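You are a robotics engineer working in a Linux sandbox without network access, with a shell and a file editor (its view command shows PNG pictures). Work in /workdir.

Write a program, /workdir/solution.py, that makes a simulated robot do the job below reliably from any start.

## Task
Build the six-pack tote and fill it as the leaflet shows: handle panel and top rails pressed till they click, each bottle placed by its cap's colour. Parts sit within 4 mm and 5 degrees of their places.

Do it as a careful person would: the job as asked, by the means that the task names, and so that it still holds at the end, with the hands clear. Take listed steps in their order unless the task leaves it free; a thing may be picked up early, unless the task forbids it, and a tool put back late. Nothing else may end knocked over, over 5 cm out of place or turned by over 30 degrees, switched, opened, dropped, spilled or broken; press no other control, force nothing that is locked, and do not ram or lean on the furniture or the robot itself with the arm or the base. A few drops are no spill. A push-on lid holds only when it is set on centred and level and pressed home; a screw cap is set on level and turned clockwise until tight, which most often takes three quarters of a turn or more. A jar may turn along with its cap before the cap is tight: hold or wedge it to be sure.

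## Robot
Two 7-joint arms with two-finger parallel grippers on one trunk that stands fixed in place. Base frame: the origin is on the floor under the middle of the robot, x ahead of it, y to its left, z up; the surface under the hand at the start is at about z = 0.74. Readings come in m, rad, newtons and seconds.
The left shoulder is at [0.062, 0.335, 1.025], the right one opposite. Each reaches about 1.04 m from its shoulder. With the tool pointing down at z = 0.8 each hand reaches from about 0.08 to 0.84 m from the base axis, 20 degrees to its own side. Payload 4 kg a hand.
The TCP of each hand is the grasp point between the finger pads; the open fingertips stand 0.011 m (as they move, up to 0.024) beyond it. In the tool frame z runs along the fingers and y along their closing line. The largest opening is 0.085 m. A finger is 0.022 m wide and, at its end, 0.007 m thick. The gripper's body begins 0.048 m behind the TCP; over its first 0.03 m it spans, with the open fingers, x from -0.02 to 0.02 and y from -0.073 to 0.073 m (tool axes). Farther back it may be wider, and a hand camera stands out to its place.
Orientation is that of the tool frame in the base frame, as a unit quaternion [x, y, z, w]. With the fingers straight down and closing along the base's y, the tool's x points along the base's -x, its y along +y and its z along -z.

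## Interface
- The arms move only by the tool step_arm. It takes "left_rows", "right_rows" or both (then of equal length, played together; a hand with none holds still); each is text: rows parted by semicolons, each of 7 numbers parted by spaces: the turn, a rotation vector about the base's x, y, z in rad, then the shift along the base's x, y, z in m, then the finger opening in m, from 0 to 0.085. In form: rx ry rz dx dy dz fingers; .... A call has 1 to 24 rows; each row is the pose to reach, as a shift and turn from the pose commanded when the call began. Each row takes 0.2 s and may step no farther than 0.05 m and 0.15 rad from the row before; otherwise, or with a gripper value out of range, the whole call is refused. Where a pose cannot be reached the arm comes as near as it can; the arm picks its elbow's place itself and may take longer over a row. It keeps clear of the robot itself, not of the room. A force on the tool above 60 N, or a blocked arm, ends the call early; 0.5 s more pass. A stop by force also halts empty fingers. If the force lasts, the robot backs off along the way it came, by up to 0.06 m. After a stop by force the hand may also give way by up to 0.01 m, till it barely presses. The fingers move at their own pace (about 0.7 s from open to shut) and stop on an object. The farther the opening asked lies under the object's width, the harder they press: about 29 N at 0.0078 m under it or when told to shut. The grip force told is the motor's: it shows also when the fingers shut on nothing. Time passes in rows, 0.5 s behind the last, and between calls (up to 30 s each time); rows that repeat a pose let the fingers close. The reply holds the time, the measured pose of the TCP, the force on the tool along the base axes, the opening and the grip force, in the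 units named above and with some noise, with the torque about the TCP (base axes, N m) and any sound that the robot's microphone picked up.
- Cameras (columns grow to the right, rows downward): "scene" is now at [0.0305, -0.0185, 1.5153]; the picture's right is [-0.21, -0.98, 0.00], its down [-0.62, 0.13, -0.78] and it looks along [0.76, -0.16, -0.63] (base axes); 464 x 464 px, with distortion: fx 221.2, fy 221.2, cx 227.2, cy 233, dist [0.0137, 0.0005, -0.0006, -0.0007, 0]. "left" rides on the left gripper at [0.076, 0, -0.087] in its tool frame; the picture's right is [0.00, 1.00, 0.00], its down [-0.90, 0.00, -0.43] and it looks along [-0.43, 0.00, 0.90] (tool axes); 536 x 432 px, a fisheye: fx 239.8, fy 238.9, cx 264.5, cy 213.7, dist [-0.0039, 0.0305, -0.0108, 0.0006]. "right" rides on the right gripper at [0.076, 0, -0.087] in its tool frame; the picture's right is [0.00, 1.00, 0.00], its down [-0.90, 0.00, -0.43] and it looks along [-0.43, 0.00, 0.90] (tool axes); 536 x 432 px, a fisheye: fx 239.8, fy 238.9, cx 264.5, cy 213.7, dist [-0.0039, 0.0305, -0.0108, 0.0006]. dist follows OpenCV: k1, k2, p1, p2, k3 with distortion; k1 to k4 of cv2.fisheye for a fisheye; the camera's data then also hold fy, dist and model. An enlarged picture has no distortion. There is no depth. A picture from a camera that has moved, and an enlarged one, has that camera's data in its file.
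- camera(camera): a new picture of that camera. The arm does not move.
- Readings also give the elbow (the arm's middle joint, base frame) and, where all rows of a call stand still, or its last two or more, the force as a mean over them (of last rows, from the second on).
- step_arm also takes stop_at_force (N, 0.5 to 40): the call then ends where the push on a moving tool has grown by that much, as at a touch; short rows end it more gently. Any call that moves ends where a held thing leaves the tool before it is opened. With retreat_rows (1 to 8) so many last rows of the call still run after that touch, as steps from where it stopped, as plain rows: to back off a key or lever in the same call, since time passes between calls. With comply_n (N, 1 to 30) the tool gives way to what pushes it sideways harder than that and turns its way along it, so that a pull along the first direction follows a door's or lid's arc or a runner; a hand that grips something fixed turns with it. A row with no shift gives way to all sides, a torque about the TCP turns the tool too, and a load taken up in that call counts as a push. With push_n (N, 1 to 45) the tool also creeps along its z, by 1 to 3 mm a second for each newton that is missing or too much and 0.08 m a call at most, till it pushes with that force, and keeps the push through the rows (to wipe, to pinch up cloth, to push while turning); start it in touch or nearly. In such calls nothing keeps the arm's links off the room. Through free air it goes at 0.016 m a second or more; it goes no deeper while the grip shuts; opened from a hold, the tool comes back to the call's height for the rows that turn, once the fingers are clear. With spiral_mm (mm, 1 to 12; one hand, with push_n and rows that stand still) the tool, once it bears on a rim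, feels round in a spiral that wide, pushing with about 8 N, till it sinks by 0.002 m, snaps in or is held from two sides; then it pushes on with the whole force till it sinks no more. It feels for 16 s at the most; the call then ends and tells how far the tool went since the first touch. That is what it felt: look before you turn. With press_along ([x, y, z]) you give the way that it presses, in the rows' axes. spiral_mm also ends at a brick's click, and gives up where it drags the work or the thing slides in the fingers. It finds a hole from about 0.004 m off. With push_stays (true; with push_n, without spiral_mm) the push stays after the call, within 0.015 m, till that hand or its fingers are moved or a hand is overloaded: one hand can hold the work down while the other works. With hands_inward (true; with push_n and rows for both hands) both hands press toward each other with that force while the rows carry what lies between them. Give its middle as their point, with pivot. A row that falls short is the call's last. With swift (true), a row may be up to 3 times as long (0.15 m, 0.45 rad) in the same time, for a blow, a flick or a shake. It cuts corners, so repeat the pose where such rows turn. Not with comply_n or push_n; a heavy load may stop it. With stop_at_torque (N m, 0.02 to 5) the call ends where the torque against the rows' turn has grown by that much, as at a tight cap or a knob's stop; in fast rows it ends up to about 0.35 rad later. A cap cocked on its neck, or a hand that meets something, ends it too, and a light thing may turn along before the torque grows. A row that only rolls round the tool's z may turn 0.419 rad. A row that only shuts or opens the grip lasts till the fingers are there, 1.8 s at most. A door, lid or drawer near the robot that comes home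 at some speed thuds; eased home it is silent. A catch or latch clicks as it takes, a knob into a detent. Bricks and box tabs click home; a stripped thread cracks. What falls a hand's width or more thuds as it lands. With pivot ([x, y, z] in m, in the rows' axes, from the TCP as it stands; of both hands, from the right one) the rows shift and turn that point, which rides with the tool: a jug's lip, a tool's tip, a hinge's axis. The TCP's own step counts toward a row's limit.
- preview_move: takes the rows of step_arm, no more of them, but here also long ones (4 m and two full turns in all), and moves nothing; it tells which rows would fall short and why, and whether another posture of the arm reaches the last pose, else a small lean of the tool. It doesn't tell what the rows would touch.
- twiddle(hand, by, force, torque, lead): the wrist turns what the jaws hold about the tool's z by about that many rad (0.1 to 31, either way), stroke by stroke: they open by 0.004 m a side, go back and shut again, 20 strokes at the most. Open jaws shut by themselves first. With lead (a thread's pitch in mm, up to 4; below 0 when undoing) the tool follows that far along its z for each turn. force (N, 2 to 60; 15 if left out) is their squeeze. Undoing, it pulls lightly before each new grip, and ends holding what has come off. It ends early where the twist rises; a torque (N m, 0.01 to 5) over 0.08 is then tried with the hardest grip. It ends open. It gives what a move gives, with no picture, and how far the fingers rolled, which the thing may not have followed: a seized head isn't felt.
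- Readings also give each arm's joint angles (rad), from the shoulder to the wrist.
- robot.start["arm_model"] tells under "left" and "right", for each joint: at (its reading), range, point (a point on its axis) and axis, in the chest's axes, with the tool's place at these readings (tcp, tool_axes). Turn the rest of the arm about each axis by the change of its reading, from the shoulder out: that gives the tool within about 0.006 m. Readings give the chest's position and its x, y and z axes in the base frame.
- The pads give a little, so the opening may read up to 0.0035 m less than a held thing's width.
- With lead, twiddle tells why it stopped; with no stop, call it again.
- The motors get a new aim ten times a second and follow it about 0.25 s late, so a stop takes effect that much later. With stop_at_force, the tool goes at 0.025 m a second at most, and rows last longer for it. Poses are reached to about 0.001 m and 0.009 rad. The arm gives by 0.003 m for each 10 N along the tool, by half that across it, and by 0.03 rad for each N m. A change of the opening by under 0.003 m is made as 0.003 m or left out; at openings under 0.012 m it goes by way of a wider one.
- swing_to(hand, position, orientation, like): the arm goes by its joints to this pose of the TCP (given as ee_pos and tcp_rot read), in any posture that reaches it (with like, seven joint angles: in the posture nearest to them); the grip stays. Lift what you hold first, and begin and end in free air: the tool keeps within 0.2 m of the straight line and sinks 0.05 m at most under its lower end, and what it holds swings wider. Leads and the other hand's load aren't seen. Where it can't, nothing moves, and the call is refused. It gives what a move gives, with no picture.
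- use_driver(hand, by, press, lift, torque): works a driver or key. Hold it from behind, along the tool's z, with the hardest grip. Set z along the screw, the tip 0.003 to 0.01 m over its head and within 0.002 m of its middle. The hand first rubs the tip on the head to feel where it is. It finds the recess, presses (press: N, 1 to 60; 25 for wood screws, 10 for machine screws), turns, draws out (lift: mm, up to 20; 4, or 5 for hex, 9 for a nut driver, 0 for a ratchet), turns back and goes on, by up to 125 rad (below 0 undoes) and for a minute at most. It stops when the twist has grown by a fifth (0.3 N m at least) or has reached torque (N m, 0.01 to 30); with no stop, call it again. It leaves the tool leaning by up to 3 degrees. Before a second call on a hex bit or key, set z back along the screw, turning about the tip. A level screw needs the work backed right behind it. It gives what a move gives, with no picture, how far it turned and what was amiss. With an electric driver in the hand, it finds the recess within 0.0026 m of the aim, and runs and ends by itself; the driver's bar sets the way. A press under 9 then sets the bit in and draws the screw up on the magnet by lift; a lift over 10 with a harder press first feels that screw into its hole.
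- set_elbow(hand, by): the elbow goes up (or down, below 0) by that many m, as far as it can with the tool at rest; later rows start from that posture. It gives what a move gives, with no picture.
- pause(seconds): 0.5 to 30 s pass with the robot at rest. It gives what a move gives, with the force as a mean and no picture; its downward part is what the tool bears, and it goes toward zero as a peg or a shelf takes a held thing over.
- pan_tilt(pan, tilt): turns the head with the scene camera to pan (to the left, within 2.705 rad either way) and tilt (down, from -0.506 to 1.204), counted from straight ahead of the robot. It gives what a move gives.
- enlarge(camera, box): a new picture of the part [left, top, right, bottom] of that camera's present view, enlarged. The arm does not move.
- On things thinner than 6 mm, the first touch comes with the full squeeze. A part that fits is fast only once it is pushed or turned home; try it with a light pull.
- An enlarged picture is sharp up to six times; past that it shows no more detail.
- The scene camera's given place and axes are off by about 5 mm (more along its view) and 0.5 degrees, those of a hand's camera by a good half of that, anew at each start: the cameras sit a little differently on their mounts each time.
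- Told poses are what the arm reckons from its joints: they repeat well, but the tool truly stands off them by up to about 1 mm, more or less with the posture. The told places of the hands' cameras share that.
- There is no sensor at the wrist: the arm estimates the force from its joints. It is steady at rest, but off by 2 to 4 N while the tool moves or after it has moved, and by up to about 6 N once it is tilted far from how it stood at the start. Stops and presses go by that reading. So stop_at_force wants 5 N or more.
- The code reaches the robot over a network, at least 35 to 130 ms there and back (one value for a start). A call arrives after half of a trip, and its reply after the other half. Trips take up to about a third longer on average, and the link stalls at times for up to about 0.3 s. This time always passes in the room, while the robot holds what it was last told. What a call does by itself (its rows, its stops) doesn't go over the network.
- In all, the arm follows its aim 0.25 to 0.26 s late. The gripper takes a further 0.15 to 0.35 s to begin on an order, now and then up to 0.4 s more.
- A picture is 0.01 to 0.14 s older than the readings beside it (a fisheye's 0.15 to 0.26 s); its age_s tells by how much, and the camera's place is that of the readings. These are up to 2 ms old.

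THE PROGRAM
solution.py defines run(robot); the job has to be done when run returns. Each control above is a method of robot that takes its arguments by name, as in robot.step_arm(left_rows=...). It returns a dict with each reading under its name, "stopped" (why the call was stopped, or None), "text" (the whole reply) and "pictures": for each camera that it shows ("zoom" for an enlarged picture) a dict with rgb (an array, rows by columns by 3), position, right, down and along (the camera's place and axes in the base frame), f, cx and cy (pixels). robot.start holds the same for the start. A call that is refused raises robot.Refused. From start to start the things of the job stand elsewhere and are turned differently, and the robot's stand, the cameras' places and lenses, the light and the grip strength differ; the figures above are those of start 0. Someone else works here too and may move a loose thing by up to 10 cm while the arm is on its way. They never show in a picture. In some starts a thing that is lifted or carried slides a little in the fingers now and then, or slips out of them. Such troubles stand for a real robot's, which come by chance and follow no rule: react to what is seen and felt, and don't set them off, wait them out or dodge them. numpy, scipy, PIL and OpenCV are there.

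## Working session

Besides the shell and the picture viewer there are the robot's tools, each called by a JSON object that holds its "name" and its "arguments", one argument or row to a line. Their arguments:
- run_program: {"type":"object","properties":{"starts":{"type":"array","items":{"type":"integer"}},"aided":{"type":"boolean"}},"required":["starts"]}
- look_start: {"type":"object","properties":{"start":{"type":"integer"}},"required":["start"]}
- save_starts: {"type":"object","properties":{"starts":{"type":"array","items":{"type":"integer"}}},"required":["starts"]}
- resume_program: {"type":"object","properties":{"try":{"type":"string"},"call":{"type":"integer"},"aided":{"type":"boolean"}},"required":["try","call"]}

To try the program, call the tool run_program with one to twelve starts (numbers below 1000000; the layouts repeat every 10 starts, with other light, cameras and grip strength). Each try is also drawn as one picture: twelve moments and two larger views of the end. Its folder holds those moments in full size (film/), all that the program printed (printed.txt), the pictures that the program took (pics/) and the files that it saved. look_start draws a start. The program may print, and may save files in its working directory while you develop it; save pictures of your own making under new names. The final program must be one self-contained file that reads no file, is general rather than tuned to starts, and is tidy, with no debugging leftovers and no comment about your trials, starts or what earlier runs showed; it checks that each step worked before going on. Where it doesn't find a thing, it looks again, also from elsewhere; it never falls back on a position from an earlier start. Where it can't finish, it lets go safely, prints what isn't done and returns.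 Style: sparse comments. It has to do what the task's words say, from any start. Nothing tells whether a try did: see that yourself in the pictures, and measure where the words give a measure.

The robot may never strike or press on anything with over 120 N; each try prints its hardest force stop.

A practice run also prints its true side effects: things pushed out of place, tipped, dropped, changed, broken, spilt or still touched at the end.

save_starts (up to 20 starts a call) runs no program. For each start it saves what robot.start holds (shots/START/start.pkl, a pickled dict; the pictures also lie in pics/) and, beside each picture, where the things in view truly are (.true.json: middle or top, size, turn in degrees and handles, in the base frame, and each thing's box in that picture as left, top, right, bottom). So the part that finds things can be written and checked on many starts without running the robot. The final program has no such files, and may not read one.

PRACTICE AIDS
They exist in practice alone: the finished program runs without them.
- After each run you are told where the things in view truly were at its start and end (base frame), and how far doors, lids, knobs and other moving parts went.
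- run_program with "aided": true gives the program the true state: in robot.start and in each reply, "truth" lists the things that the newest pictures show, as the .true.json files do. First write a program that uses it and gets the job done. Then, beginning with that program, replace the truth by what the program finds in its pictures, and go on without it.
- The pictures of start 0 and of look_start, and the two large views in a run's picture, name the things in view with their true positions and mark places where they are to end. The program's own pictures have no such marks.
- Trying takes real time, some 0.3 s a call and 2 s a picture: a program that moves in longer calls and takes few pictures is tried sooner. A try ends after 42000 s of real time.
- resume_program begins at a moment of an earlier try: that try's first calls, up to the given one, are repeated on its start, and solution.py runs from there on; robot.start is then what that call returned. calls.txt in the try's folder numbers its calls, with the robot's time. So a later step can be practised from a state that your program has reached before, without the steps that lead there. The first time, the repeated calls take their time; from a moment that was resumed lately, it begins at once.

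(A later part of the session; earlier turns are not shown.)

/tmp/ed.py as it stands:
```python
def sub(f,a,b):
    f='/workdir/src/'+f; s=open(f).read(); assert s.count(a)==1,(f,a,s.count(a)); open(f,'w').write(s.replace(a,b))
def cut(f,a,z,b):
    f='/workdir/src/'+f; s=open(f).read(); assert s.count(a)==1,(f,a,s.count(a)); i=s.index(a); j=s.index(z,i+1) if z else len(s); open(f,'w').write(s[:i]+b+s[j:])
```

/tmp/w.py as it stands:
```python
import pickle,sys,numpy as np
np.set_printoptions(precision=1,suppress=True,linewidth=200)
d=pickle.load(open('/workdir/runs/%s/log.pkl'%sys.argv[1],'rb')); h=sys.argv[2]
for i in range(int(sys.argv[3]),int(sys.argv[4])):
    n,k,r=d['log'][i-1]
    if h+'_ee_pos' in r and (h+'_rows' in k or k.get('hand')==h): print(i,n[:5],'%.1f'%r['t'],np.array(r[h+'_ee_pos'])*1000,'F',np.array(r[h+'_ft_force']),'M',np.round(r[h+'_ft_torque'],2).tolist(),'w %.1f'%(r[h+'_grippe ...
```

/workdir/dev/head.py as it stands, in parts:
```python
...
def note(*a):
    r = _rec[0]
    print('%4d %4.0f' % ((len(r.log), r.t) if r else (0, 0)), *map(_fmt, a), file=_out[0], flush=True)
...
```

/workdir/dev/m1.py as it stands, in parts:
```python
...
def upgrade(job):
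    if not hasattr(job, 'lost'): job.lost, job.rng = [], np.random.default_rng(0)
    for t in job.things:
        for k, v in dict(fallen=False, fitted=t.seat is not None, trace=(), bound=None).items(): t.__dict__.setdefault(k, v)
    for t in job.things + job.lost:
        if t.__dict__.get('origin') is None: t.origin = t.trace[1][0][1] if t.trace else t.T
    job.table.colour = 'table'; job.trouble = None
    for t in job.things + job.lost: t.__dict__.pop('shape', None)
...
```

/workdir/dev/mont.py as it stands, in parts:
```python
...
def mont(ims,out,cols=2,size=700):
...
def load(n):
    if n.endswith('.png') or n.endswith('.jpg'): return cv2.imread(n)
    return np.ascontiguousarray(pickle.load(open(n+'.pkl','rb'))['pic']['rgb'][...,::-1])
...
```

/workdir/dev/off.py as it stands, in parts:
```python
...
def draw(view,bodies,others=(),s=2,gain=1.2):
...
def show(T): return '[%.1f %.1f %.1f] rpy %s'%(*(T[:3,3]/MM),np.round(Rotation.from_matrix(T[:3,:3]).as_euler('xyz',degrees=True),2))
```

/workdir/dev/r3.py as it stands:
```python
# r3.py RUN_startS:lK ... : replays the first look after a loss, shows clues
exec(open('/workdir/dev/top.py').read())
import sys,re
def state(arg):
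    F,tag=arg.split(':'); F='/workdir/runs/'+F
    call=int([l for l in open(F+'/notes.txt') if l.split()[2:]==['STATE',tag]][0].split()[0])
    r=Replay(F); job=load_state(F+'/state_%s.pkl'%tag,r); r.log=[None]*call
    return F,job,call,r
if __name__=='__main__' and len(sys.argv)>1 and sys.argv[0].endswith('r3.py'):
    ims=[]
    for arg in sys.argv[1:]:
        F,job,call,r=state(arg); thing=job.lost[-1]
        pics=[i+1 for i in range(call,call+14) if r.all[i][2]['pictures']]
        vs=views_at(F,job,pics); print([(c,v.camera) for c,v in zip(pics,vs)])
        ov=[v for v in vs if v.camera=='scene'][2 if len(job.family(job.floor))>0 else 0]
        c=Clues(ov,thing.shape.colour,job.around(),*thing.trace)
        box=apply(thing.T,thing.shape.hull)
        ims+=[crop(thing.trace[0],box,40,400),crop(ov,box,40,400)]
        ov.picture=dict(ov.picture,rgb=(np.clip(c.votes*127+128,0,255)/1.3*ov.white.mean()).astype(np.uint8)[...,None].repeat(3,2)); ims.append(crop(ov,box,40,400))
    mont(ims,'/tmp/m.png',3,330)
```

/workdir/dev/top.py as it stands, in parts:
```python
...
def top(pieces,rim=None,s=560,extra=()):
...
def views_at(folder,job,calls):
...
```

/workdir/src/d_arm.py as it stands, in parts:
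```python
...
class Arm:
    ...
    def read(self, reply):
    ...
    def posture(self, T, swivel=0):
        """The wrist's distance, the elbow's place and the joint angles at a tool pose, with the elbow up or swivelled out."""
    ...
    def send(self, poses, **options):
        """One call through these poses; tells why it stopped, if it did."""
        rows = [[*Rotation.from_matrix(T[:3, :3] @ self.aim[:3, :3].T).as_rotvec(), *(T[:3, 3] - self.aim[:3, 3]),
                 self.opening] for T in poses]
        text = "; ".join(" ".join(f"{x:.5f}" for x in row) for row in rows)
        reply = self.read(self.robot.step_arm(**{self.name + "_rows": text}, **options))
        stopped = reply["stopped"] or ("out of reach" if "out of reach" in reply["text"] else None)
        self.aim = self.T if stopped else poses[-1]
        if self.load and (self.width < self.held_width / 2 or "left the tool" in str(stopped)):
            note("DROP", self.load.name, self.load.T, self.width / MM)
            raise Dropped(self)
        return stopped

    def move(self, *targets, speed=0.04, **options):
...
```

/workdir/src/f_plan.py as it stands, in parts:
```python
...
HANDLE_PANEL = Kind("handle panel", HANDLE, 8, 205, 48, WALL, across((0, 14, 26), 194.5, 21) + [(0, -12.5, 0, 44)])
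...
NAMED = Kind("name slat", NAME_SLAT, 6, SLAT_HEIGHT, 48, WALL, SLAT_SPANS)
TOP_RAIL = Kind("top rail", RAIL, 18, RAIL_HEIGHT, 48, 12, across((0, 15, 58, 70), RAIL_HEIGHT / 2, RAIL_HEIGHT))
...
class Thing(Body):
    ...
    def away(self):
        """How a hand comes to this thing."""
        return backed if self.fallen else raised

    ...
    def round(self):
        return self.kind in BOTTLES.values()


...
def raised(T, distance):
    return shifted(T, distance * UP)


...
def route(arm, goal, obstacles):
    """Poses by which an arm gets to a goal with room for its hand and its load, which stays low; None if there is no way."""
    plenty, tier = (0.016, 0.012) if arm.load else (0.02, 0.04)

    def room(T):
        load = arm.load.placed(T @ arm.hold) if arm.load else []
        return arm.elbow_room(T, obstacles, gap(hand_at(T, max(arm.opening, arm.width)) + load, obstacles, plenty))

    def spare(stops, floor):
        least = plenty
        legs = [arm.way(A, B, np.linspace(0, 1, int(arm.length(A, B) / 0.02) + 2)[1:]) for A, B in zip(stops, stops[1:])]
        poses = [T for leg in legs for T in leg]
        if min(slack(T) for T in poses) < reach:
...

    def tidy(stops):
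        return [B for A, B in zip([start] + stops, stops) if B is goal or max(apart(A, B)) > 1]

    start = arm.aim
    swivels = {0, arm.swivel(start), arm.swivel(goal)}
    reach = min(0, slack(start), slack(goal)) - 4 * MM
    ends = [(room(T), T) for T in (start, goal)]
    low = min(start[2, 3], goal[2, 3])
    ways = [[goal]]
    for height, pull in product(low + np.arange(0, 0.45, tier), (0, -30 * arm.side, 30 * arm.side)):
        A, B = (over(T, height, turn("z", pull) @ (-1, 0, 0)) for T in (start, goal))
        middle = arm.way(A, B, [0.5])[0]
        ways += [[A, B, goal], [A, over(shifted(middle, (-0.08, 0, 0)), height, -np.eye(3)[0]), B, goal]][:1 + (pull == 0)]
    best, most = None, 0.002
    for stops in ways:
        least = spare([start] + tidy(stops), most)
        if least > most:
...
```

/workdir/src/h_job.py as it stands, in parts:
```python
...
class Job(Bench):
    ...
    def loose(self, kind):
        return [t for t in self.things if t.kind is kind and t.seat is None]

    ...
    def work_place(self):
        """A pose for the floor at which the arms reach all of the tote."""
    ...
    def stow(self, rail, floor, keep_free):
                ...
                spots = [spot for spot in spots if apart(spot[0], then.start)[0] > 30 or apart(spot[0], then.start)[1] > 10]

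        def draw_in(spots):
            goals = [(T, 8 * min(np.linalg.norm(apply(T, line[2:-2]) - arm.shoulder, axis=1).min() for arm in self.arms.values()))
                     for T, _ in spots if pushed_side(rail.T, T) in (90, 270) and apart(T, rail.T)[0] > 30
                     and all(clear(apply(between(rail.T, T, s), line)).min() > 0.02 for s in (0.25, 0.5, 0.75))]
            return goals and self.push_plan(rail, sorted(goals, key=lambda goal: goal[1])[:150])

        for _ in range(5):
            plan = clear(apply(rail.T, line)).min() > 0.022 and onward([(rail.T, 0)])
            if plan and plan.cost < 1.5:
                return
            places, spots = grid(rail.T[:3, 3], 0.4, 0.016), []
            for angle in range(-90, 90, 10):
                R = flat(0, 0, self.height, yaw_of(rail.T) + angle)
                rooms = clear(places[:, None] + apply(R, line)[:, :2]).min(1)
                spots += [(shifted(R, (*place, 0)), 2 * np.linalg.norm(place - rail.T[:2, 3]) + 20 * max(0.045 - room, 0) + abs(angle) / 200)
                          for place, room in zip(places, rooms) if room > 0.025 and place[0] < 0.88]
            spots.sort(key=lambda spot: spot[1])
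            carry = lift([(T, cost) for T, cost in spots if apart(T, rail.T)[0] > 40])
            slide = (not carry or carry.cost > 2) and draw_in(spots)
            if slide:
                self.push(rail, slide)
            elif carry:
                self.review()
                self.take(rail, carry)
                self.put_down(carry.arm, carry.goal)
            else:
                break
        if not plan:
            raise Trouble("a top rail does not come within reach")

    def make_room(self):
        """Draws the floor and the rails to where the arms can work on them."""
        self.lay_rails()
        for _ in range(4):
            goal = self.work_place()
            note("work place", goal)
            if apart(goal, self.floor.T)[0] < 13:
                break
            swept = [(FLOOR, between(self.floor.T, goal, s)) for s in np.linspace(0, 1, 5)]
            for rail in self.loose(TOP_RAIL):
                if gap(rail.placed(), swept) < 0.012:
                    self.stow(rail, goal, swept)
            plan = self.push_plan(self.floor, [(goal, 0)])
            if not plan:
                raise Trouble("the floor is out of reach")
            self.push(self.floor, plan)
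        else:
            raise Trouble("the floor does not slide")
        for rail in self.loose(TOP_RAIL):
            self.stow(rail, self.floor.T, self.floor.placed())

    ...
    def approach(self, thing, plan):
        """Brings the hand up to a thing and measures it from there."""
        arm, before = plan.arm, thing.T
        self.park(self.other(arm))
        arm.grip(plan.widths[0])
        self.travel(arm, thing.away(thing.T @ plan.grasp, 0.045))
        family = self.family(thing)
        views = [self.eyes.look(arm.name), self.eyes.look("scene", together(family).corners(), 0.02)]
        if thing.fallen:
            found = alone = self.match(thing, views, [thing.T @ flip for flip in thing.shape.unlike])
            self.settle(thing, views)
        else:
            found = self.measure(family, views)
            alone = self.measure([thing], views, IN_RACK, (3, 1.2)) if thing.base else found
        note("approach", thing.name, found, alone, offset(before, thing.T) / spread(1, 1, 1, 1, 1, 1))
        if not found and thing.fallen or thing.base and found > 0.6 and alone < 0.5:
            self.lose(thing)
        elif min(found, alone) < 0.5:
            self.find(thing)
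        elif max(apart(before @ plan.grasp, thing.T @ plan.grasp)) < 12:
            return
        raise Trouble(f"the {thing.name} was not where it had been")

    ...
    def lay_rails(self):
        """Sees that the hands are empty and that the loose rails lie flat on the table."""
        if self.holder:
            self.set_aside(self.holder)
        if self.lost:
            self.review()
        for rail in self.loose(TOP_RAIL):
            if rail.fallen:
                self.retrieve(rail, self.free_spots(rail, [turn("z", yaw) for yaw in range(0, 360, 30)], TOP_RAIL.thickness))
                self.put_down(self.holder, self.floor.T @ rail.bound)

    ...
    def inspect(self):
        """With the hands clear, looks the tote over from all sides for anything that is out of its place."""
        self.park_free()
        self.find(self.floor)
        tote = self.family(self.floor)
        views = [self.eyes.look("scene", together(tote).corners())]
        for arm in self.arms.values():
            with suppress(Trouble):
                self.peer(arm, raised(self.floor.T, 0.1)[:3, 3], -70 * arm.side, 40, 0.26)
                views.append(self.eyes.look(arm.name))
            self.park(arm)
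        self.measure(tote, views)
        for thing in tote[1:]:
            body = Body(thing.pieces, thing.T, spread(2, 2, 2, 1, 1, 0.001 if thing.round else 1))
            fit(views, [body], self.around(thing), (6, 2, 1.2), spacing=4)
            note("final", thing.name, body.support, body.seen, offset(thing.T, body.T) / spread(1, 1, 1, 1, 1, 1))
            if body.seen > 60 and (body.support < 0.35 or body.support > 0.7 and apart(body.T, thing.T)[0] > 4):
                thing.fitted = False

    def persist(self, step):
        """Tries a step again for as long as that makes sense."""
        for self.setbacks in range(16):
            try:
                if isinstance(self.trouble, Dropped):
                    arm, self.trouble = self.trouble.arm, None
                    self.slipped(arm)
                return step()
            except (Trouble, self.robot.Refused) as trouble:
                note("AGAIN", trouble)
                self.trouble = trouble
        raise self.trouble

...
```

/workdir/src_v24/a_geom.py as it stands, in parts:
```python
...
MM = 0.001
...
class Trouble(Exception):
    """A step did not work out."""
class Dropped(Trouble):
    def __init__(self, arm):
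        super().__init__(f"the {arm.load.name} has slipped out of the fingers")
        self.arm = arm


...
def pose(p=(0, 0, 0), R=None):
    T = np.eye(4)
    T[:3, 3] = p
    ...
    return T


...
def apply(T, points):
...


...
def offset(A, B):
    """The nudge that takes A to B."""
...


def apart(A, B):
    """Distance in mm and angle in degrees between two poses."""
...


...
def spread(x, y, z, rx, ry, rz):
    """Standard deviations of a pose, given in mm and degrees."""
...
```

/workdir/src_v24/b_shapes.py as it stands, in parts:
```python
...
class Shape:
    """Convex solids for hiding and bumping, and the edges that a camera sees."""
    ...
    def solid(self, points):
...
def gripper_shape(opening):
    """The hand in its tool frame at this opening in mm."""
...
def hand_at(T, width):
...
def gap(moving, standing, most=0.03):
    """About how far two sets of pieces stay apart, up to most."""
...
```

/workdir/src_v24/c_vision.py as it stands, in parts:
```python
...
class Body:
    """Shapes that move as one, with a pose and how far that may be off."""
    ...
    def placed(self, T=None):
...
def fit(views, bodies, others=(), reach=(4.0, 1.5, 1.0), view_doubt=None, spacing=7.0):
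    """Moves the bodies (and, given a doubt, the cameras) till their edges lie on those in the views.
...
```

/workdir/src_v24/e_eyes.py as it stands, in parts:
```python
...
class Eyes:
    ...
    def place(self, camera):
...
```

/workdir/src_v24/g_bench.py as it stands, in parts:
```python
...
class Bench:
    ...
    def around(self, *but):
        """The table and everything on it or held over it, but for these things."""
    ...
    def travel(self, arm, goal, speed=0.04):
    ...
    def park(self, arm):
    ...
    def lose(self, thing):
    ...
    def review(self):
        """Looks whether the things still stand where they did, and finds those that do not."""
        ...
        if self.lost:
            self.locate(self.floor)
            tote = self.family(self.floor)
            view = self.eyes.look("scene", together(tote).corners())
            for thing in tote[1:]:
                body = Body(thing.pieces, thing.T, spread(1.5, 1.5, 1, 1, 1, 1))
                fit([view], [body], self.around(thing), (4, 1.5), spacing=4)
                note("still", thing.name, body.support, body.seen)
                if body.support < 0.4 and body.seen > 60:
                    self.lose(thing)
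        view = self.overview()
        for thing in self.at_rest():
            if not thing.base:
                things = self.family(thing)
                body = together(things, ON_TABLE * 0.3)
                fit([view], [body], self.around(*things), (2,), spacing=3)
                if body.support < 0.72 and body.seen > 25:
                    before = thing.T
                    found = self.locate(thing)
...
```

```bash
cd /workdir; sed -n '1,/STATE 1$/p' runs/024_start38/notes.txt | grep -v "sight" | cut -c1-200 | head -50; python3 /tmp/w.py 024_start38 left 130 166; grep -h "missed" runs/02[2-4]*/notes.txt | cut -c1-200 | head -20
```

```text
  31   83 calibrated [730.5 -170.1 755.5|0.00 0.00 1.03] [ 1.78 -2.82  2.99  0.88  0.31 -0.3 ] [-0.34  0.8   0.6  -0.    0.04  0.01] [ 1.59  0.31 -2.97 -0.1   0.1   0.22]
  35   83 located leaflet 0.63 [940.5 -113.5 740.7|-0.16 -0.10 2.81]
  54   83 leaflet ['yellow', 'red', 'blue', 'yellow', 'red', 'blue'] [1.   0.99 0.81 0.99 0.97 0.79]
  54   83 work place [610.7 -154.3 755.2|0.00 0.00 0.97]
  59   96 approach top rail 0.99 0.99 [-0.36 -3.36  0.03 -0.   -0.01  0.13]
  62  100 took 18.00 35.80 [ 0.01  0.49 -0.37  0.17  0.01 -0.23]
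  76  129 approach top rail 0.98 0.98 [-0.32  1.04 -0.02 -0.01 -0.   -0.03]
  79  135 took 18.00 35.00 [ 0.65  0.54 -0.08 -0.25  0.05 -0.05]
  95  161 approach top rail 0.87 0.87 [-0.19  0.45  0.03  0.    0.    0.1 ]
  98  166 took 18.00 35.40 [ 0.59 -0.23  0.73 -0.2  -0.06 -0.05]
 113  195 approach top rail 0.91 0.91 [ 0.54  0.05  0.03 -0.    0.    0.01]
 116  200 took 18.00 35.70 [ 0.49  0.09  0.69  0.03 -0.1  -0.05]
 132  228 approach top rail 0.98 0.98 [ 2.78 -1.22  0.01 -0.   -0.   -0.09]
 135  233 no grip None 0.00
 137  236 STATE e1
 137  236 AGAIN the fingers did not close on the top rail
 137  236 work place [610.7 -154.3 755.2|0.00 0.00 0.97]
 144  249 approach floor 0.99 0.99 [ 0.62  0.06  0.01 -0.01 -0.02  0.03]
 151  265 pushed floor [610.7 -154.3 755.2|0.00 0.00 0.97] [611.7 -167.7 755.0|-0.02 0.01 1.06]
 151  265 work place [603.7 -167.7 755.0|0.00 0.00 1.06]
 155  265 MOVED top rail True 0.04 [536.7 174.5 739.6|-0.00 0.00 83.99] [552.1 92.5 739.5|-0.01 -0.00 83.98]
 157  276 missed left (np.float64(6.938199670179747), np.float64(0.8004455601585768)) [557.2 140.2 812.5|-179.99 -14.00 -96.02] [ 0.12  0.76 -0.17  1.56 -0.16  0.79  1.54]
 158  277 STATE e2
 158  277 AGAIN the left arm did not arrive: None
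 158  277 work place [603.7 -167.7 755.0|0.00 0.00 1.06]
 159  286 missed left (np.float64(6.428841264178049), np.float64(1.0406401375795222)) [400.0 600.0 1150.0|180.00 -20.00 35.00] [-0.34  0.02  0.39  1.59 -0.07  1.19  0.13]
 164  291 MOVED panel rack True 0.59 [674.8 103.0 739.5|0.06 0.02 -12.46] [679.9 93.0 739.2|0.07 -0.01 -14.24]
 168  297 approach top rail 0.94 0.94 [-2.18  0.08  0.   -0.   -0.    0.06]
 171  302 took 18.00 35.80 [ 0.06  0.3  -0.48 -0.24  0.    0.25]
 203  359 approach top rail 0.99 0.99 [-0.52 -0.49  0.03 -0.01 -0.    0.02]
 210  375 pushed top rail [769.5 -209.2 739.5|0.00 0.00 62.53] [772.0 -200.6 739.5|-0.00 -0.00 62.59]
 215  383 approach top rail 1.00 1.00 [ 1.24 -2.94  0.13 -0.    0.   -0.04]
 218  389 took 18.00 35.60 [ 0.38  0.16  0.59 -0.08 -0.08 -0.26]
 224  398 STATE 0
 226  403 PLAN end panel left -0.01 [679.8 92.9 843.2|-179.93 -0.01 -14.24] [609.8 -59.6 840.9|-179.98 -0.01 -178.94]
 232  412 approach end panel 0.90 0.95 [-1.25 -0.47  0.53  0.08 -0.08  0.02]
 235  417 took 12.00 35.60 [-0.3  -0.15 -0.04  0.18 -0.25  0.15]
 240  430 watch 27.69 [462.9 -32.1 830.6|180.00 -50.00 -20.00]
 254  450 down None [-0.45  0.14  0.81  0.07  0.29  0.09] [0.7 1.5 2.4]
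 257  450 seat 1.68 1.91
 262  454 CHECK end panel [-1.2   0.21  0.05  0.02  0.48 -0.09]
 262  454 STATE 1
130 step_ 227.7 [540.2 220.  812.4] F [-0.8  2.8  0.2] M [-0.29, -0.05, 0.1] w 29.5 0.0  []
133 step_ 229.0 [541.8 222.7 807.6] F [-1.3 -0.1  0.8] M [0.09, -0.22, 0.1] w 29.5 0.0  []
134 step_ 231.4 [541.7 222.7 767.3] F [-2.  -0.5  2.3] M [0.42, -0.34, 0.08] w 29.5 0.0  []
135 step_ 232.8 [541.7 222.7 767.4] F [-2.1 -0.5  2.3] M [0.42, -0.36, 0.12] w 0.0 28.9  []
136 step_ 234.3 [541.7 222.7 767.4] F [-2.1 -0.5  2.2] M [0.4, -0.38, 0.11] w 30.0 0.1  []
137 step_ 236.1 [541.7 222.9 812.9] F [-2.   1.3 -1.4] M [-0.25, -0.27, 0.25] w 30.0 0.1  []
138 step_ 239.5 [390.9 412.2 981.7] F [ 0.2 -1.4  1. ] M [0.28, 0.14, 0.21] w 30.0 0.0  []
139 step_ 242.3 [ 400.1  600.8 1149.6] F [-0.3 -0.4  0.4] M [0.09, -0.15, 0.16] w 30.0 0.1  []
140 step_ 243.1 [ 400.4  600.7 1149.4] F [-0.7 -0.8  0.1] M [0.09, -0.23, 0.16] w 30.0 0.0  []
156 step_ 271.0 [ 400.5  600.6 1149.5] F [-0.5  1.4  1. ] M [-0.22, -0.01, 0.29] w 30.0 0.0  []
157 step_ 275.8 [560.  142.5 818.4] F [-3.3  5.9 10.2] M [0.05, -0.64, 0.37] w 29.5 0.1  []
158 step_ 277.0 [560.  142.5 818.3] F [-3.5  5.7  9.8] M [0.07, -0.65, 0.36] w 29.5 0.1  []
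159 step_ 286.1 [ 397.2  599.  1144.3] F [1.1 1.5 0.9] M [-0.08, 0.18, 0.2] w 30.0 0.0  []
160 step_ 287.3 [ 397.3  598.5 1144. ] F [0.8 1.2 1. ] M [-0.04, 0.12, 0.2] w 30.0 0.0  []
161 step_ 289.1 [ 397.1  598.1 1174.2] F [-0.6  0.5 -1.6] M [-0.1, -0.12, 0.18] w 30.0 0.1  []
162 swing 290.8 [ 400.1  600.1 1149.6] F [0.4 1.6 1.2] M [-0.19, 0.06, 0.15] w 30.0 0.1  []
165 step_ 292.3 [ 400.   600.  1149.8] F [0.5 1.5 1.2] M [-0.16, 0.07, 0.15] w 30.0 0.0  []
  97  162 missed right (np.float64(4.474274870836464), np.float64(0.1476063865995815)) [889.3 -88.8 803.9|-179.99 -35.00 22.36] [ 0.34  1.22  0.28  0.73 -0.52  0.64  0.4 ]
 113  196 missed right (np.float64(5.297169055259623), np.float64(1.1923496448243522)) [400.0 -600.0 1150.0|180.00 -20.00 -35.00] [ 0.15  0.04  0.9   1.54 -0.08  1.25  0.13]
 134  230 missed right (np.float64(4.713731901292356), np.float64(0.6490172611798657)) [889.4 -88.0 803.8|-179.96 -35.02 22.39] [ 0.17  1.23 -0.26  0.73  0.22  0.59  0.06]
 143  244 missed left (np.float64(27.13575385370194), np.float64(2.1450112923502993)) [779.8 -52.4 1131.4|-179.98 -49.97 -67.60] [ 0.13  0.98 -0.57  0.52 -0.17  1.14  0.87]
 157  276 missed left (np.float64(6.938199670179747), np.float64(0.8004455601585768)) [557.2 140.2 812.5|-179.99 -14.00 -96.02] [ 0.12  0.76 -0.17  1.56 -0.16  0.79  1.54]
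 159  286 missed left (np.float64(6.428841264178049), np.float64(1.0406401375795222)) [400.0 600.0 1150.0|180.00 -20.00 35.00] [-0.34  0.02  0.39  1.59 -0.07  1.19  0.13]
 925 1441 missed right (np.float64(11.034095957739757), np.float64(0.8514471401301968)) [842.3 -666.2 1097.2|-179.98 -50.00 -30.14] [-0.17  0.84  0.53  0.85 -0.43  0.67  0.06]
 822 1347 missed right (np.float64(17.198546450208987), np.float64(1.139237797314509)) [885.6 -548.6 1008.0|-175.90 -41.65 -3.03] [-0.4   0.96 -0.15  0.66 -0.2   0.84  0.41]
```

```bash
cd /workdir; python3 - <<'E'
exec(open('/workdir/dev/r3.py').read())
F,job,call,r=state('024_start38:e2'); upgrade(job)
arm=job.arms['left']
print(show(arm.T),arm.width,arm.opening, arm.elbow, arm.posture(arm.T)[1])
T=pose((.5572,.1402,.8125),Rotation.from_euler('xyz',[-179.99,-14,-96.02],degrees=True).as_matrix())
for t in job.things:
    g=gap(hand_at(T,.03),t.placed(),.05); g2=gap(hand_at(arm.T,.03),t.placed(),.05)
    if g<.05: print(t.name,show(t.T),round(g*1000,1),round(g2*1000,1))
G=gripper_shape(30)
for t in job.things:
    if gap(hand_at(T,.03),t.placed(),.05)<.03:
        for i,c in enumerate(G.corners):
            s=Shape().solid(c/MM); g=gap([(s,T)],t.placed(),.05)
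            if g<.02: print(t.name,i,round(g*1000,1),c.min(0)/MM,c.max(0)/MM)
print([ (n,{k:(v[:60] if isinstance(v,str) else v) for k,v in kw.items()}) for n,kw,_ in r.all[150:158]])
pics=[i+1 for i in range(150,168) if r.all[i][2]['pictures']]; print(pics)
vs=views_at(F,job,pics)
ims=[np.ascontiguousarray(v.picture['rgb'][...,::-1]) for v in vs]
arm.T=T
mont([ims[i] for i in (1,2,3,4,5) if i<len(ims)]+[top(job.around()[:-1]+hand_at(T,.03),job.rim,1400)[500:1150,200:1100]],'/tmp/m.png',3,520)
E
```

```text
[560.0 142.5 818.3] rpy [-179.41  -13.56  -95.62] 0.0295 0.030000000000000002 [0.35 0.3  1.33] [0.34 0.27 1.33]
panel rack [674.8 103.0 739.5] rpy [  0.06   0.02 -12.46] 24.8 31.0
divider [666.7 65.8 757.5] rpy [  0.06   0.02 -12.46] 30.9 33.5
end panel [674.9 102.9 757.5] rpy [  0.06   0.02 -12.46] 0.3 2.9
end panel [683.1 140.0 757.6] rpy [  0.06   0.02 -12.46] -5.3 -4.6
handle panel [691.3 177.2 757.6] rpy [  0.06   0.02 -12.46] 15.7 15.4
top rail [552.1 92.5 739.5] rpy [-0.01 -0.   83.98] 30.0 35.2
end panel 0 16.8 [-11.   -22.   -14.29] [ 11.   -15.    23.71]
end panel 1 11.2 [ -8.   -27.6  -16.29] [  8.   -15.    17.71]
end panel 2 1.5 [-14.   -49.   -29.29] [ 14.   -17.   -14.29]
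end panel 3 9.2 [-19. -29. -80.] [ 19.    -7.   -17.29]
end panel 4 0.3 [-16.   -69.26 -78.  ] [ 16.   -37.   -22.29]
end panel 12 17.6 [ -20.  -42. -100.] [ 20.  42. -48.]
end panel 0 19.5 [-11.   -22.   -14.29] [ 11.   -15.    23.71]
end panel 1 14.0 [ -8.   -27.6  -16.29] [  8.   -15.    17.71]
end panel 2 -4.4 [-14.   -49.   -29.29] [ 14.   -17.   -14.29]
end panel 3 13.5 [-19. -29. -80.] [ 19.    -7.   -17.29]
end panel 4 -5.3 [-16.   -69.26 -78.  ] [ 16.   -37.   -22.29]
end panel 5 13.2 [-12.   -61.26 -90.  ] [ 12. -25. -60.]
end panel 12 15.2 [ -20.  -42. -100.] [ 20.  42. -48.]
handle panel 4 17.2 [-16.   -69.26 -78.  ] [ 16.   -37.   -22.29]
handle panel 12 15.7 [ -20.  -42. -100.] [ 20.  42. -48.]
[('enlarge', {'camera': 'scene', 'box': [200, 232, 281, 313]}), ('enlarge', {'camera': 'scene', 'box': [50, 75, 400, 425]}), ('enlarge', {'camera': 'scene', 'box': [122, 256, 200, 333]}), ('enlarge', {'camera': 'scene', 'box': [107, 241, 215, 348]}), ('enlarge', {'camera': 'scene', 'box': [143, 250, 221, 328]}), ('step_arm', {'left_rows': '0.00000 0.00000 0.00000 0.00000 0.00000 0.00000 0.03000; 0.0'}), ('step_arm', {'left_rows': '-0.00144 0.00219 -0.05717 0.00393 -0.01149 -0.00844 0.03000;'}), ('step_arm', {'left_rows': '0.00000 -0.00000 -0.00000 0.00000 0.00000 0.00000 0.03000; 0'})]
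[151, 152, 153, 154, 155, 163, 164, 167, 168]
```

View /tmp/m.png

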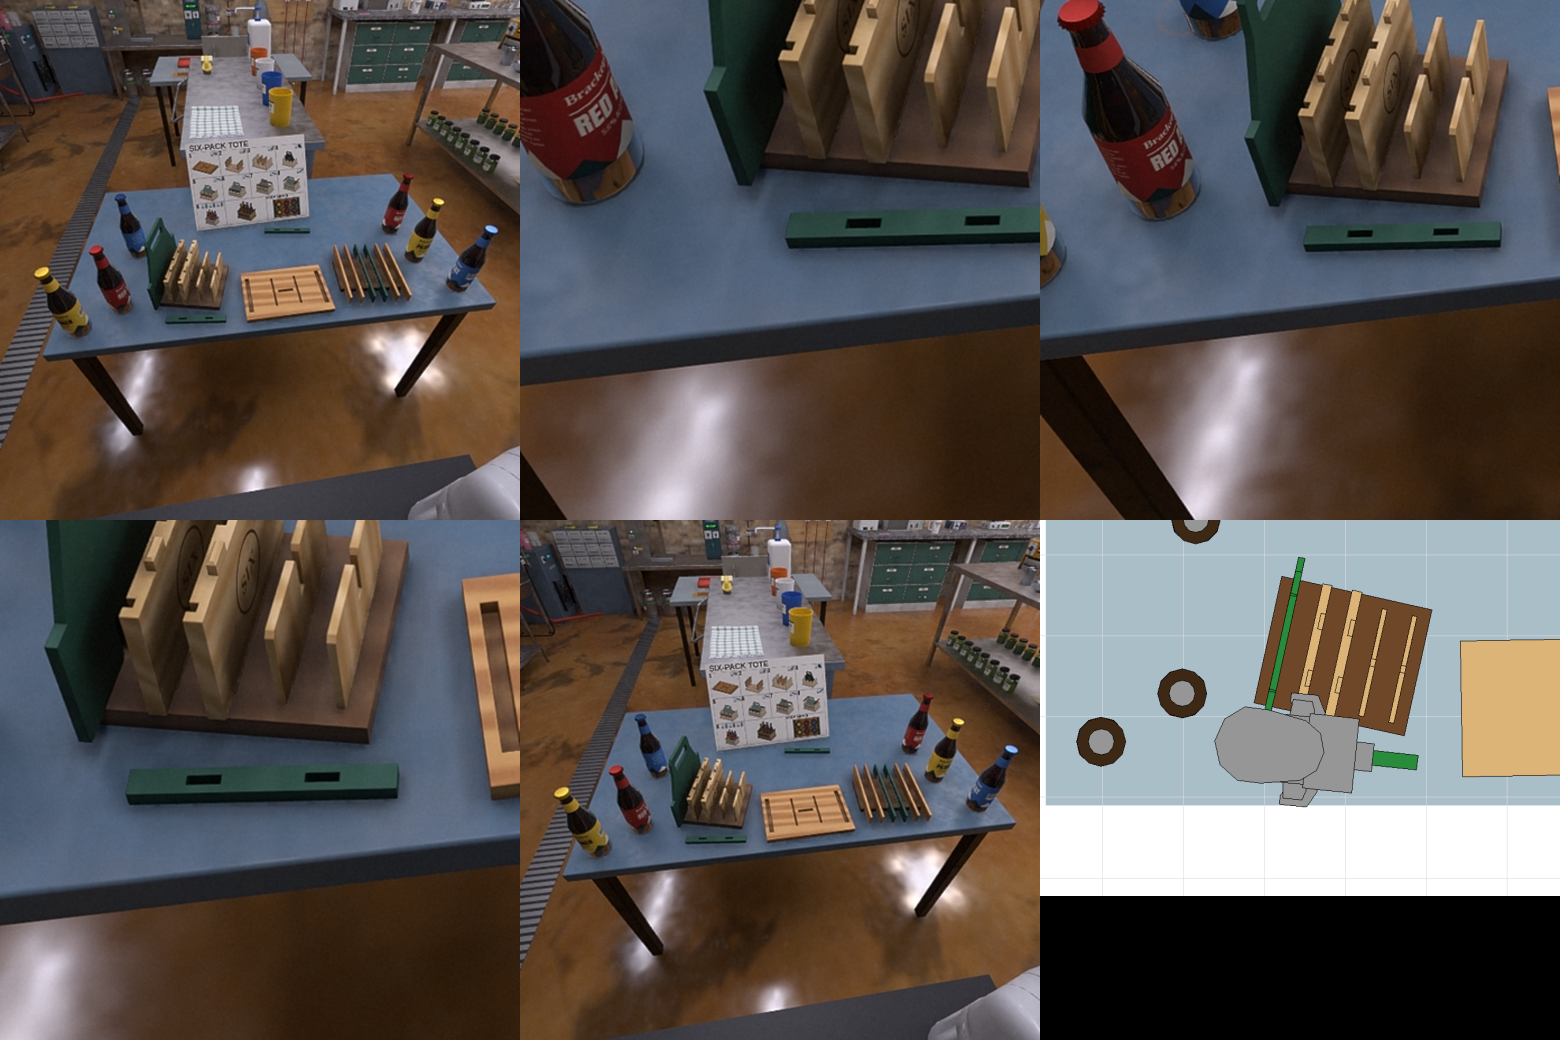

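```bash
cd /workdir; python3 - <<'E'
import glob,re,numpy as np
out=[];n=0
for f in sorted(glob.glob('runs/0[12][0-9]_start*/notes.txt')):
    if not f.split('/')[1].startswith(('019','024')): continue
    L=open(f).read().splitlines(); name=None
    for i,l in enumerate(L):
        w=l.split()
        if len(w)<3: continue
        if w[2]=='PLAN': name=' '.join(w[3:5])
        if w[2]=='DROP': out.append((f[5:16],w[0],'DROP',' '.join(w[3:8]),'since took',int(w[0])-tk)); name=None
        if w[2]=='took': tk=int(w[0])
        if w[2]=='sight' and name:
            v=np.array(re.findall(r'\[([^\]]*)\]',l)[1].split(),float); n+=1
            if np.abs(v[:3]).max()>3.5 or np.abs(v[3:]).max()>2.5 or float(w[5])<0.68: out.append((f[5:16],w[0],name,w[5],v.round(1).tolist(),L[i+1][10:60] if 'match' in L[i+1] else ''))
            name=None
print(n)
for o in out: print(*o)
E
```

```text
276
019_start30 126 end panel 0.92 [0.6, 0.7, -6.9, -0.1, 0.4, 0.0] 
019_start30 157 DROP end panel [612.1 -27.7 908.0|0.12 since took 3
019_start31 514 name slat 0.85 [0.8, -0.4, -3.9, 0.6, 0.2, 0.4] 
019_start31 811 yellow-capped bottle 0.93 [0.6, 0.5, -5.6, 0.6, -0.4, 0.0] 
019_start32 182 DROP divider [609.0 -156.4 906.1|0.26 0.10 since took 3
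019_start33 60 DROP top rail [570.1 -327.2 766.8|-0.01 since took 2
019_start38 62 DROP top rail [586.3 -194.3 770.8|-0.01 since took 1
024_start30 217 divider right 0.92 [1.2, 0.1, -3.3, -0.0, 2.8, -0.0] 
024_start30 517 name slat 0.78 [0.1, 0.1, -3.6, 0.1, 0.3, 0.0] 
024_start33 100 DROP top rail [815.6 -223.4 764.9|0.12 since took 2
024_start33 311 handle panel 0.83 [-0.4, -0.1, -3.8, 0.2, -2.4, -0.1] 
024_start33 914 red-capped bottle 0.93 [0.7, 0.3, -3.6, -0.2, 0.5, -0.0] 
024_start38 288 end panel 0.91 [2.1, -0.1, 0.4, -0.0, 3.9, -0.2] 
024_start38 389 DROP divider [611.2 -134.5 788.9|0.35 -0.02 since took 4
024_start38 472 handle panel 0.91 [1.2, 0.0, -4.6, 0.2, -1.5, -0.2] 
024_start38 726 DROP plain slat [654.3 -357.0 773.6|-0.36 since took 1
024_start38 1143 yellow-capped bottle 0.92 [-0.0, -0.2, -5.3, -0.1, -0.3, 0.0] 
024_start56 282 divider left 0.91 [0.2, -0.2, -10.9, 0.1, 0.8, -0.4] 
024_start56 996 yellow-capped bottle 0.92 [0.1, 0.6, -5.3, 0.2, -0.2, -0.0] 
024_start73 223 divider left 0.95 [-2.4, -0.6, -2.7, 0.2, -2.8, -0.1] 
024_start73 726 DROP top rail [827.0 -176.3 853.4|0.01 since took 2
024_start73 850 yellow-capped bottle 0.93 [0.4, -0.1, -4.8, 0.0, -0.5, -0.0] 
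024_start74 191 end panel 0.90 [1.8, -0.3, -0.5, 0.2, 3.4, -0.2] 
024_start74 433 plain slat 0.98 [-0.1, 0.0, -5.3, 0.8, 0.2, -0.1] 
024_start74 839 yellow-capped bottle 0.92 [0.6, -0.1, -5.4, 0.5, -0.4, -0.0] 
024_start74 887 blue-capped bottle 0.87 [0.0, -1.2, -6.6, 0.5, 0.5, 0.0] 
024_start74 934 red-capped bottle 0.93 [-3.4, 0.8, -4.7, 0.1, -1.3, 0.0] 
024_start77 480 DROP name slat [757.7 -448.3 784.3|-0.14 since took 2
024_start77 836 red-capped bottle 0.87 [-1.7, 0.1, -3.6, 0.0, -0.2, 0.0] 
024_start77 880 yellow-capped bottle 0.94 [-0.3, 0.6, -5.9, 0.7, -0.4, -0.0] 
024_start77 921 blue-capped bottle 0.31 [0.4, -0.5, 0.1, 1.0, 0.6, -0.0] 
024_start79 776 top rail 0.90 [-0.3, 0.4, -1.1, 0.1, -2.8, -0.4] 
024_start79 977 blue-capped bottle 0.31 [-1.1, -0.8, 1.3, 0.5, 0.3, 0.0] 
```

```bash
cd /workdir; grep -h " still " runs/02*/notes.txt | awk '{print $(NF-1),$NF,$4,$5}' | sort -n | head -12; echo; grep " final name" runs/024*/notes.txt | cut -c1-140; python3 - <<'E'
exec(open('/workdir/dev/r3.py').read())
F,job,call,r=state('024_start33:19'); upgrade(job)
pics=[i+1 for i in range(call,call+22) if r.all[i][2]['pictures']]; print(pics,[r.all[i-1][1]['camera'] for i in pics])
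vs=views_at(F,job,pics)[1:4]
slat=[t for t in job.things if t.kind is NAMED][0]; slat=min([t for t in job.things if t.kind is NAMED],key=lambda t:t.T[0,3])
mont([draw(v,[slat],job.around(slat),2,1.2/v.white.mean()) for v in vs],'/tmp/m.png',3,640)
E
```

```text
0.08 166 divider 0.08
0.31 10 name slat
0.49 257 end panel
0.59 80 name slat
0.74 20 name slat
0.83 350 handle panel
0.87 379 handle panel
0.87 379 handle panel
0.87 379 handle panel
0.88 133 end panel
0.88 322 end panel
0.88 322 end panel

runs/024_start33/notes.txt:1048 1762 final name slat 0.03 6 [ 0.    0.01  0.   -0.    0.   -0.01]
runs/024_start33/notes.txt:1048 1762 final name slat 0.34 196 [-0.   -0.49  1.65  0.46  0.01 -0.06]
runs/024_start38/notes.txt:1225 2036 final name slat 0.35 188 [-0.    0.12  1.12 -0.46 -0.03  0.16]
runs/024_start38/notes.txt:1225 2036 final name slat 0.41 2 [-0.    0.09 -0.03 -0.01 -0.01 -0.04]
runs/024_start56/notes.txt:1240 1905 final name slat 0.02 3 [-0.   -0.01 -0.    0.    0.   -0.01]
runs/024_start56/notes.txt:1240 1905 final name slat 0.32 174 [ 0.   -0.33  1.34  0.42  0.09 -0.02]
runs/024_start61/notes.txt:1012 1651 final name slat 0.14 4 [ 0.   -0.04 -0.01  0.    0.01 -0.03]
runs/024_start61/notes.txt:1012 1651 final name slat 0.37 168 [-0.    0.14  0.3   0.14  0.02 -0.11]
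runs/024_start73/notes.txt:1060 1724 final name slat 0.00 0 [ 0.  0.  0. -0. -0. -0.]
runs/024_start73/notes.txt:1060 1724 final name slat 0.34 175 [ 0.   -0.23  1.24  0.47  0.16 -0.13]
runs/024_start74/notes.txt:1069 1695 final name slat 0.25 5 [ 0.    0.26  0.09  0.    0.04 -0.11]
runs/024_start74/notes.txt:1069 1695 final name slat 0.37 170 [ 0.    0.16  0.26  0.21  0.11 -0.1 ]
runs/024_start75/notes.txt:1026 1638 final name slat 0.00 0 [-0.  0.  0. -0. -0. -0.]
runs/024_start75/notes.txt:1026 1638 final name slat 0.35 185 [-0.   -0.24  1.06  0.4  -0.09  0.01]
[1039, 1040, 1042, 1046, 1049, 1051, 1052] ['scene', 'scene', 'left', 'right', 'scene', 'scene', 'scene']
```

View /tmp/m.png

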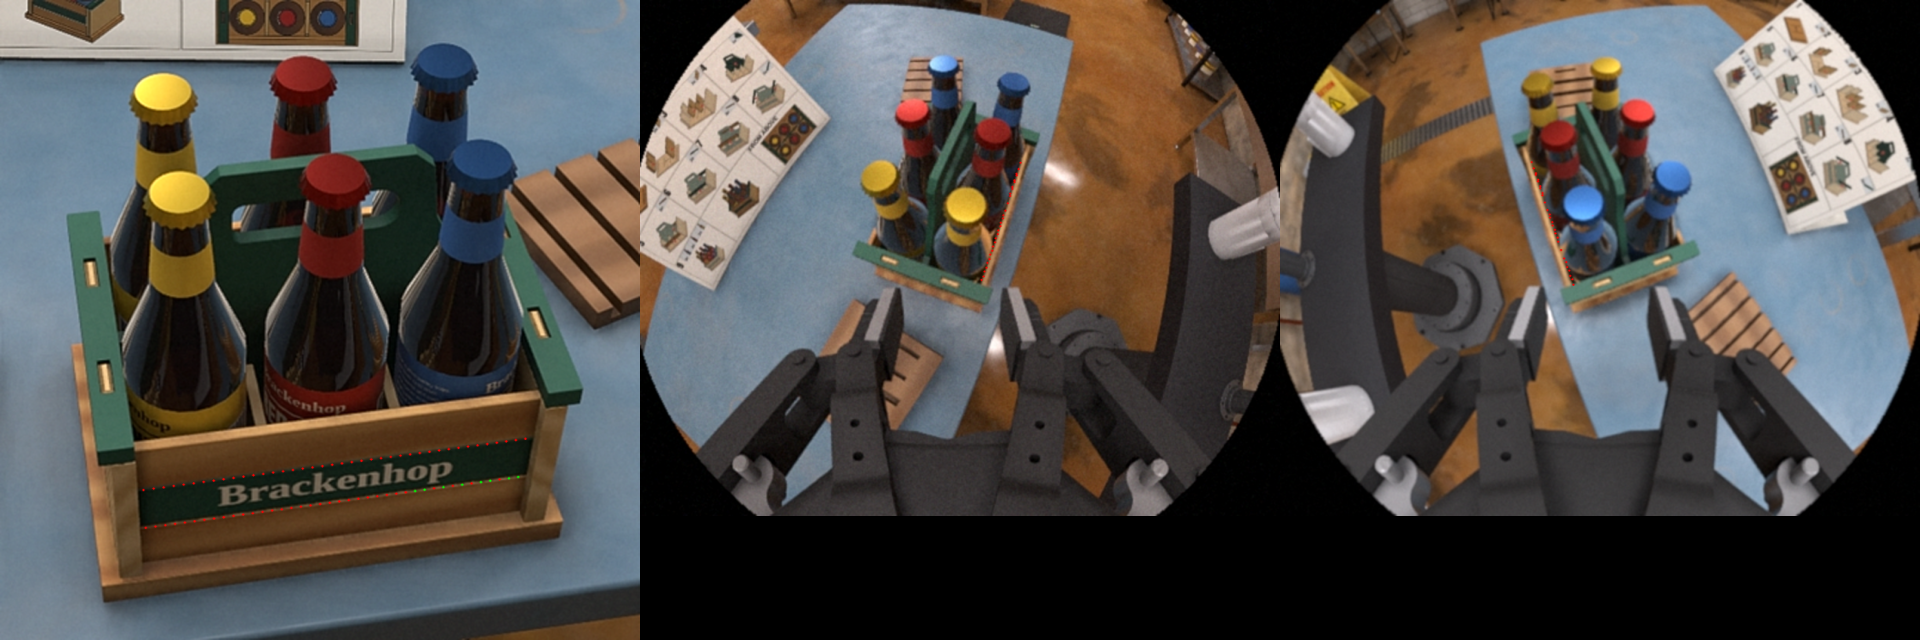

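```bash
cd /workdir; python3 - <<'E'
exec(open('/tmp/ed.py').read())
# review: only parts that can still come out
sub('g_bench.py','''            for thing in tote[1:]:
                body = Body(thing.pieces, thing.T, spread(1.5, 1.5, 1, 1, 1, 1))''','''            locked = any(thing.kind is HANDLE_PANEL and thing.fitted for thing in tote)
            for thing in () if locked else tote[1:]:
                body = Body(thing.pieces, thing.T, spread(1.5, 1.5, 1, 1, 1, 1))''')
sub('g_bench.py','if body.support < 0.4 and body.seen > 60:\n                    self.lose(thing)\n        view','if body.support < 0.3 and body.seen > 60:\n                    self.lose(thing)\n        view')
cut('h_job.py','        for thing in tote[1:]:\n            body = Body(thing.pieces, thing.T, spread(2, 2, 2','    def persist','''        for thing in tote:
            if thing.round or thing.kind is TOP_RAIL:
                body = Body(thing.pieces, thing.T, spread(2, 2, 2, 1, 1, 0.001 if thing.round else 1))
                fit(views, [body], self.around(thing), (6, 2, 1.2), spacing=4)
                note("final", thing.name, body.support, body.seen, offset(thing.T, body.T) / spread(1, 1, 1, 1, 1, 1))
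                if body.seen > 60 and (body.support < 0.35 or body.support > 0.7 and apart(body.T, thing.T)[0] > 4):
                    thing.fitted = False

''')
sub('h_job.py','looks the tote over from all sides for anything that is out of its place.','looks from all sides whether the rails and the bottles have stayed in their places.')
# route
sub('f_plan.py','''        load = arm.load.placed(T @ arm.hold) if arm.load else []
        return''','''        load = [piece for sag in sags for piece in arm.load.placed(raised(T @ arm.hold, -sag))]
        return''')
sub('f_plan.py','''    plenty, tier = (0.016, 0.012) if arm.load else (0.02, 0.04)
''','''    plenty, tier = (0.016, 0.012) if arm.load else (0.02, 0.04)
    sags = [] if not arm.load else [0, 0.012] if arm.load.round else [0]
''')
sub('f_plan.py','''    low = min(start[2, 3], goal[2, 3])
    ways = [[goal]]''','''    if ends[1][0] < -2 * MM:
        return None
    low = min(start[2, 3], goal[2, 3])
    ways = [[goal]]''')
# stale plans
sub('h_job.py','''        for _ in range(5):
            plan = clear(apply(rail.T, line))''','''        for _ in range(5):
            self.review()
            plan = clear(apply(rail.T, line))''')
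sub('h_job.py','''            elif carry:
                self.review()
''','''            elif carry:
''')
sub('h_job.py','''        self.lay_rails()
        for _ in range(4):
            goal = self.work_place()''','''        for _ in range(4):
            self.lay_rails()
            goal = self.work_place()''')
sub('h_job.py','''        if self.lost:
            self.review()
        for rail in self.loose(TOP_RAIL):
            if rail.fallen:''','''        self.review()
        for rail in self.loose(TOP_RAIL):
            if rail.fallen:''')
sub('h_job.py','''        self.travel(arm, thing.away(thing.T @ plan.grasp, 0.045))
        family''','''        self.travel(arm, thing.away(thing.T @ plan.grasp, 0.045))
        if arm.flipped:
            self.park(arm)
            raise Trouble(f"the {arm.name} arm has flipped over")
        family''')
# slides
sub('d_arm.py','''        if self.load and (self.width < self.held_width / 2 or "left the tool" in str(stopped)):
            note("DROP", self.load.name, self.load.T, self.width / MM)
            raise Dropped(self)
        return stopped
''','''        if self.load and (self.held_width - self.width > (1.2 * MM if self.load.round else self.held_width / 2)
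                          or "left the tool" in str(stopped)):
            note("DROP", self.load.name, self.load.T, self.width / MM)
            raise Slipped(self)
        return stopped
''')
E
sed -i 's/Dropped/Slipped/g' src/*.py dev/m1.py dev/inj.py; sed -i 's/has slipped out of the fingers/has slipped in the fingers/' src/a_geom.py; grep -n "stow" -A12 src/h_job.py | sed -n 1,16p
```

```text
122:    def stow(self, rail, floor, keep_free):
123-        """Brings a rail to a free place from which it can later be put on the tote at this floor pose."""
124-        others = [t for t in self.things if t not in (rail, *self.family(self.floor))]
125-        clear, line = self.clearance(pieces_of(others) + keep_free), np.outer(np.linspace(-0.08, 0.08, 9), (1, 0, 0))
126-        later = (self.around(rail, self.floor, *(t for t in others if t.base)) + [(FLOOR, floor)]
127-                 + [(kind.shape, floor @ seat) for kind, seat in WOODWORK])
128-        last = self.seated(TOP_RAIL, floor @ RAILS[0][1], later)
129-
130-        def onward(spots):
131-            return next(plans(self.arms.values(), grasps(TOP_RAIL), Stage(spots, later, [TOP_RAIL.wide], 0.03), last), None)
132-
133-        def lift(spots):
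134-            here, table = self.standing(rail), Stage([], self.around(rail), [TOP_RAIL.loose], 0.03)
--
187:                    self.stow(rail, goal, swept)
188-            plan = self.push_plan(self.floor, [(goal, 0)])
```

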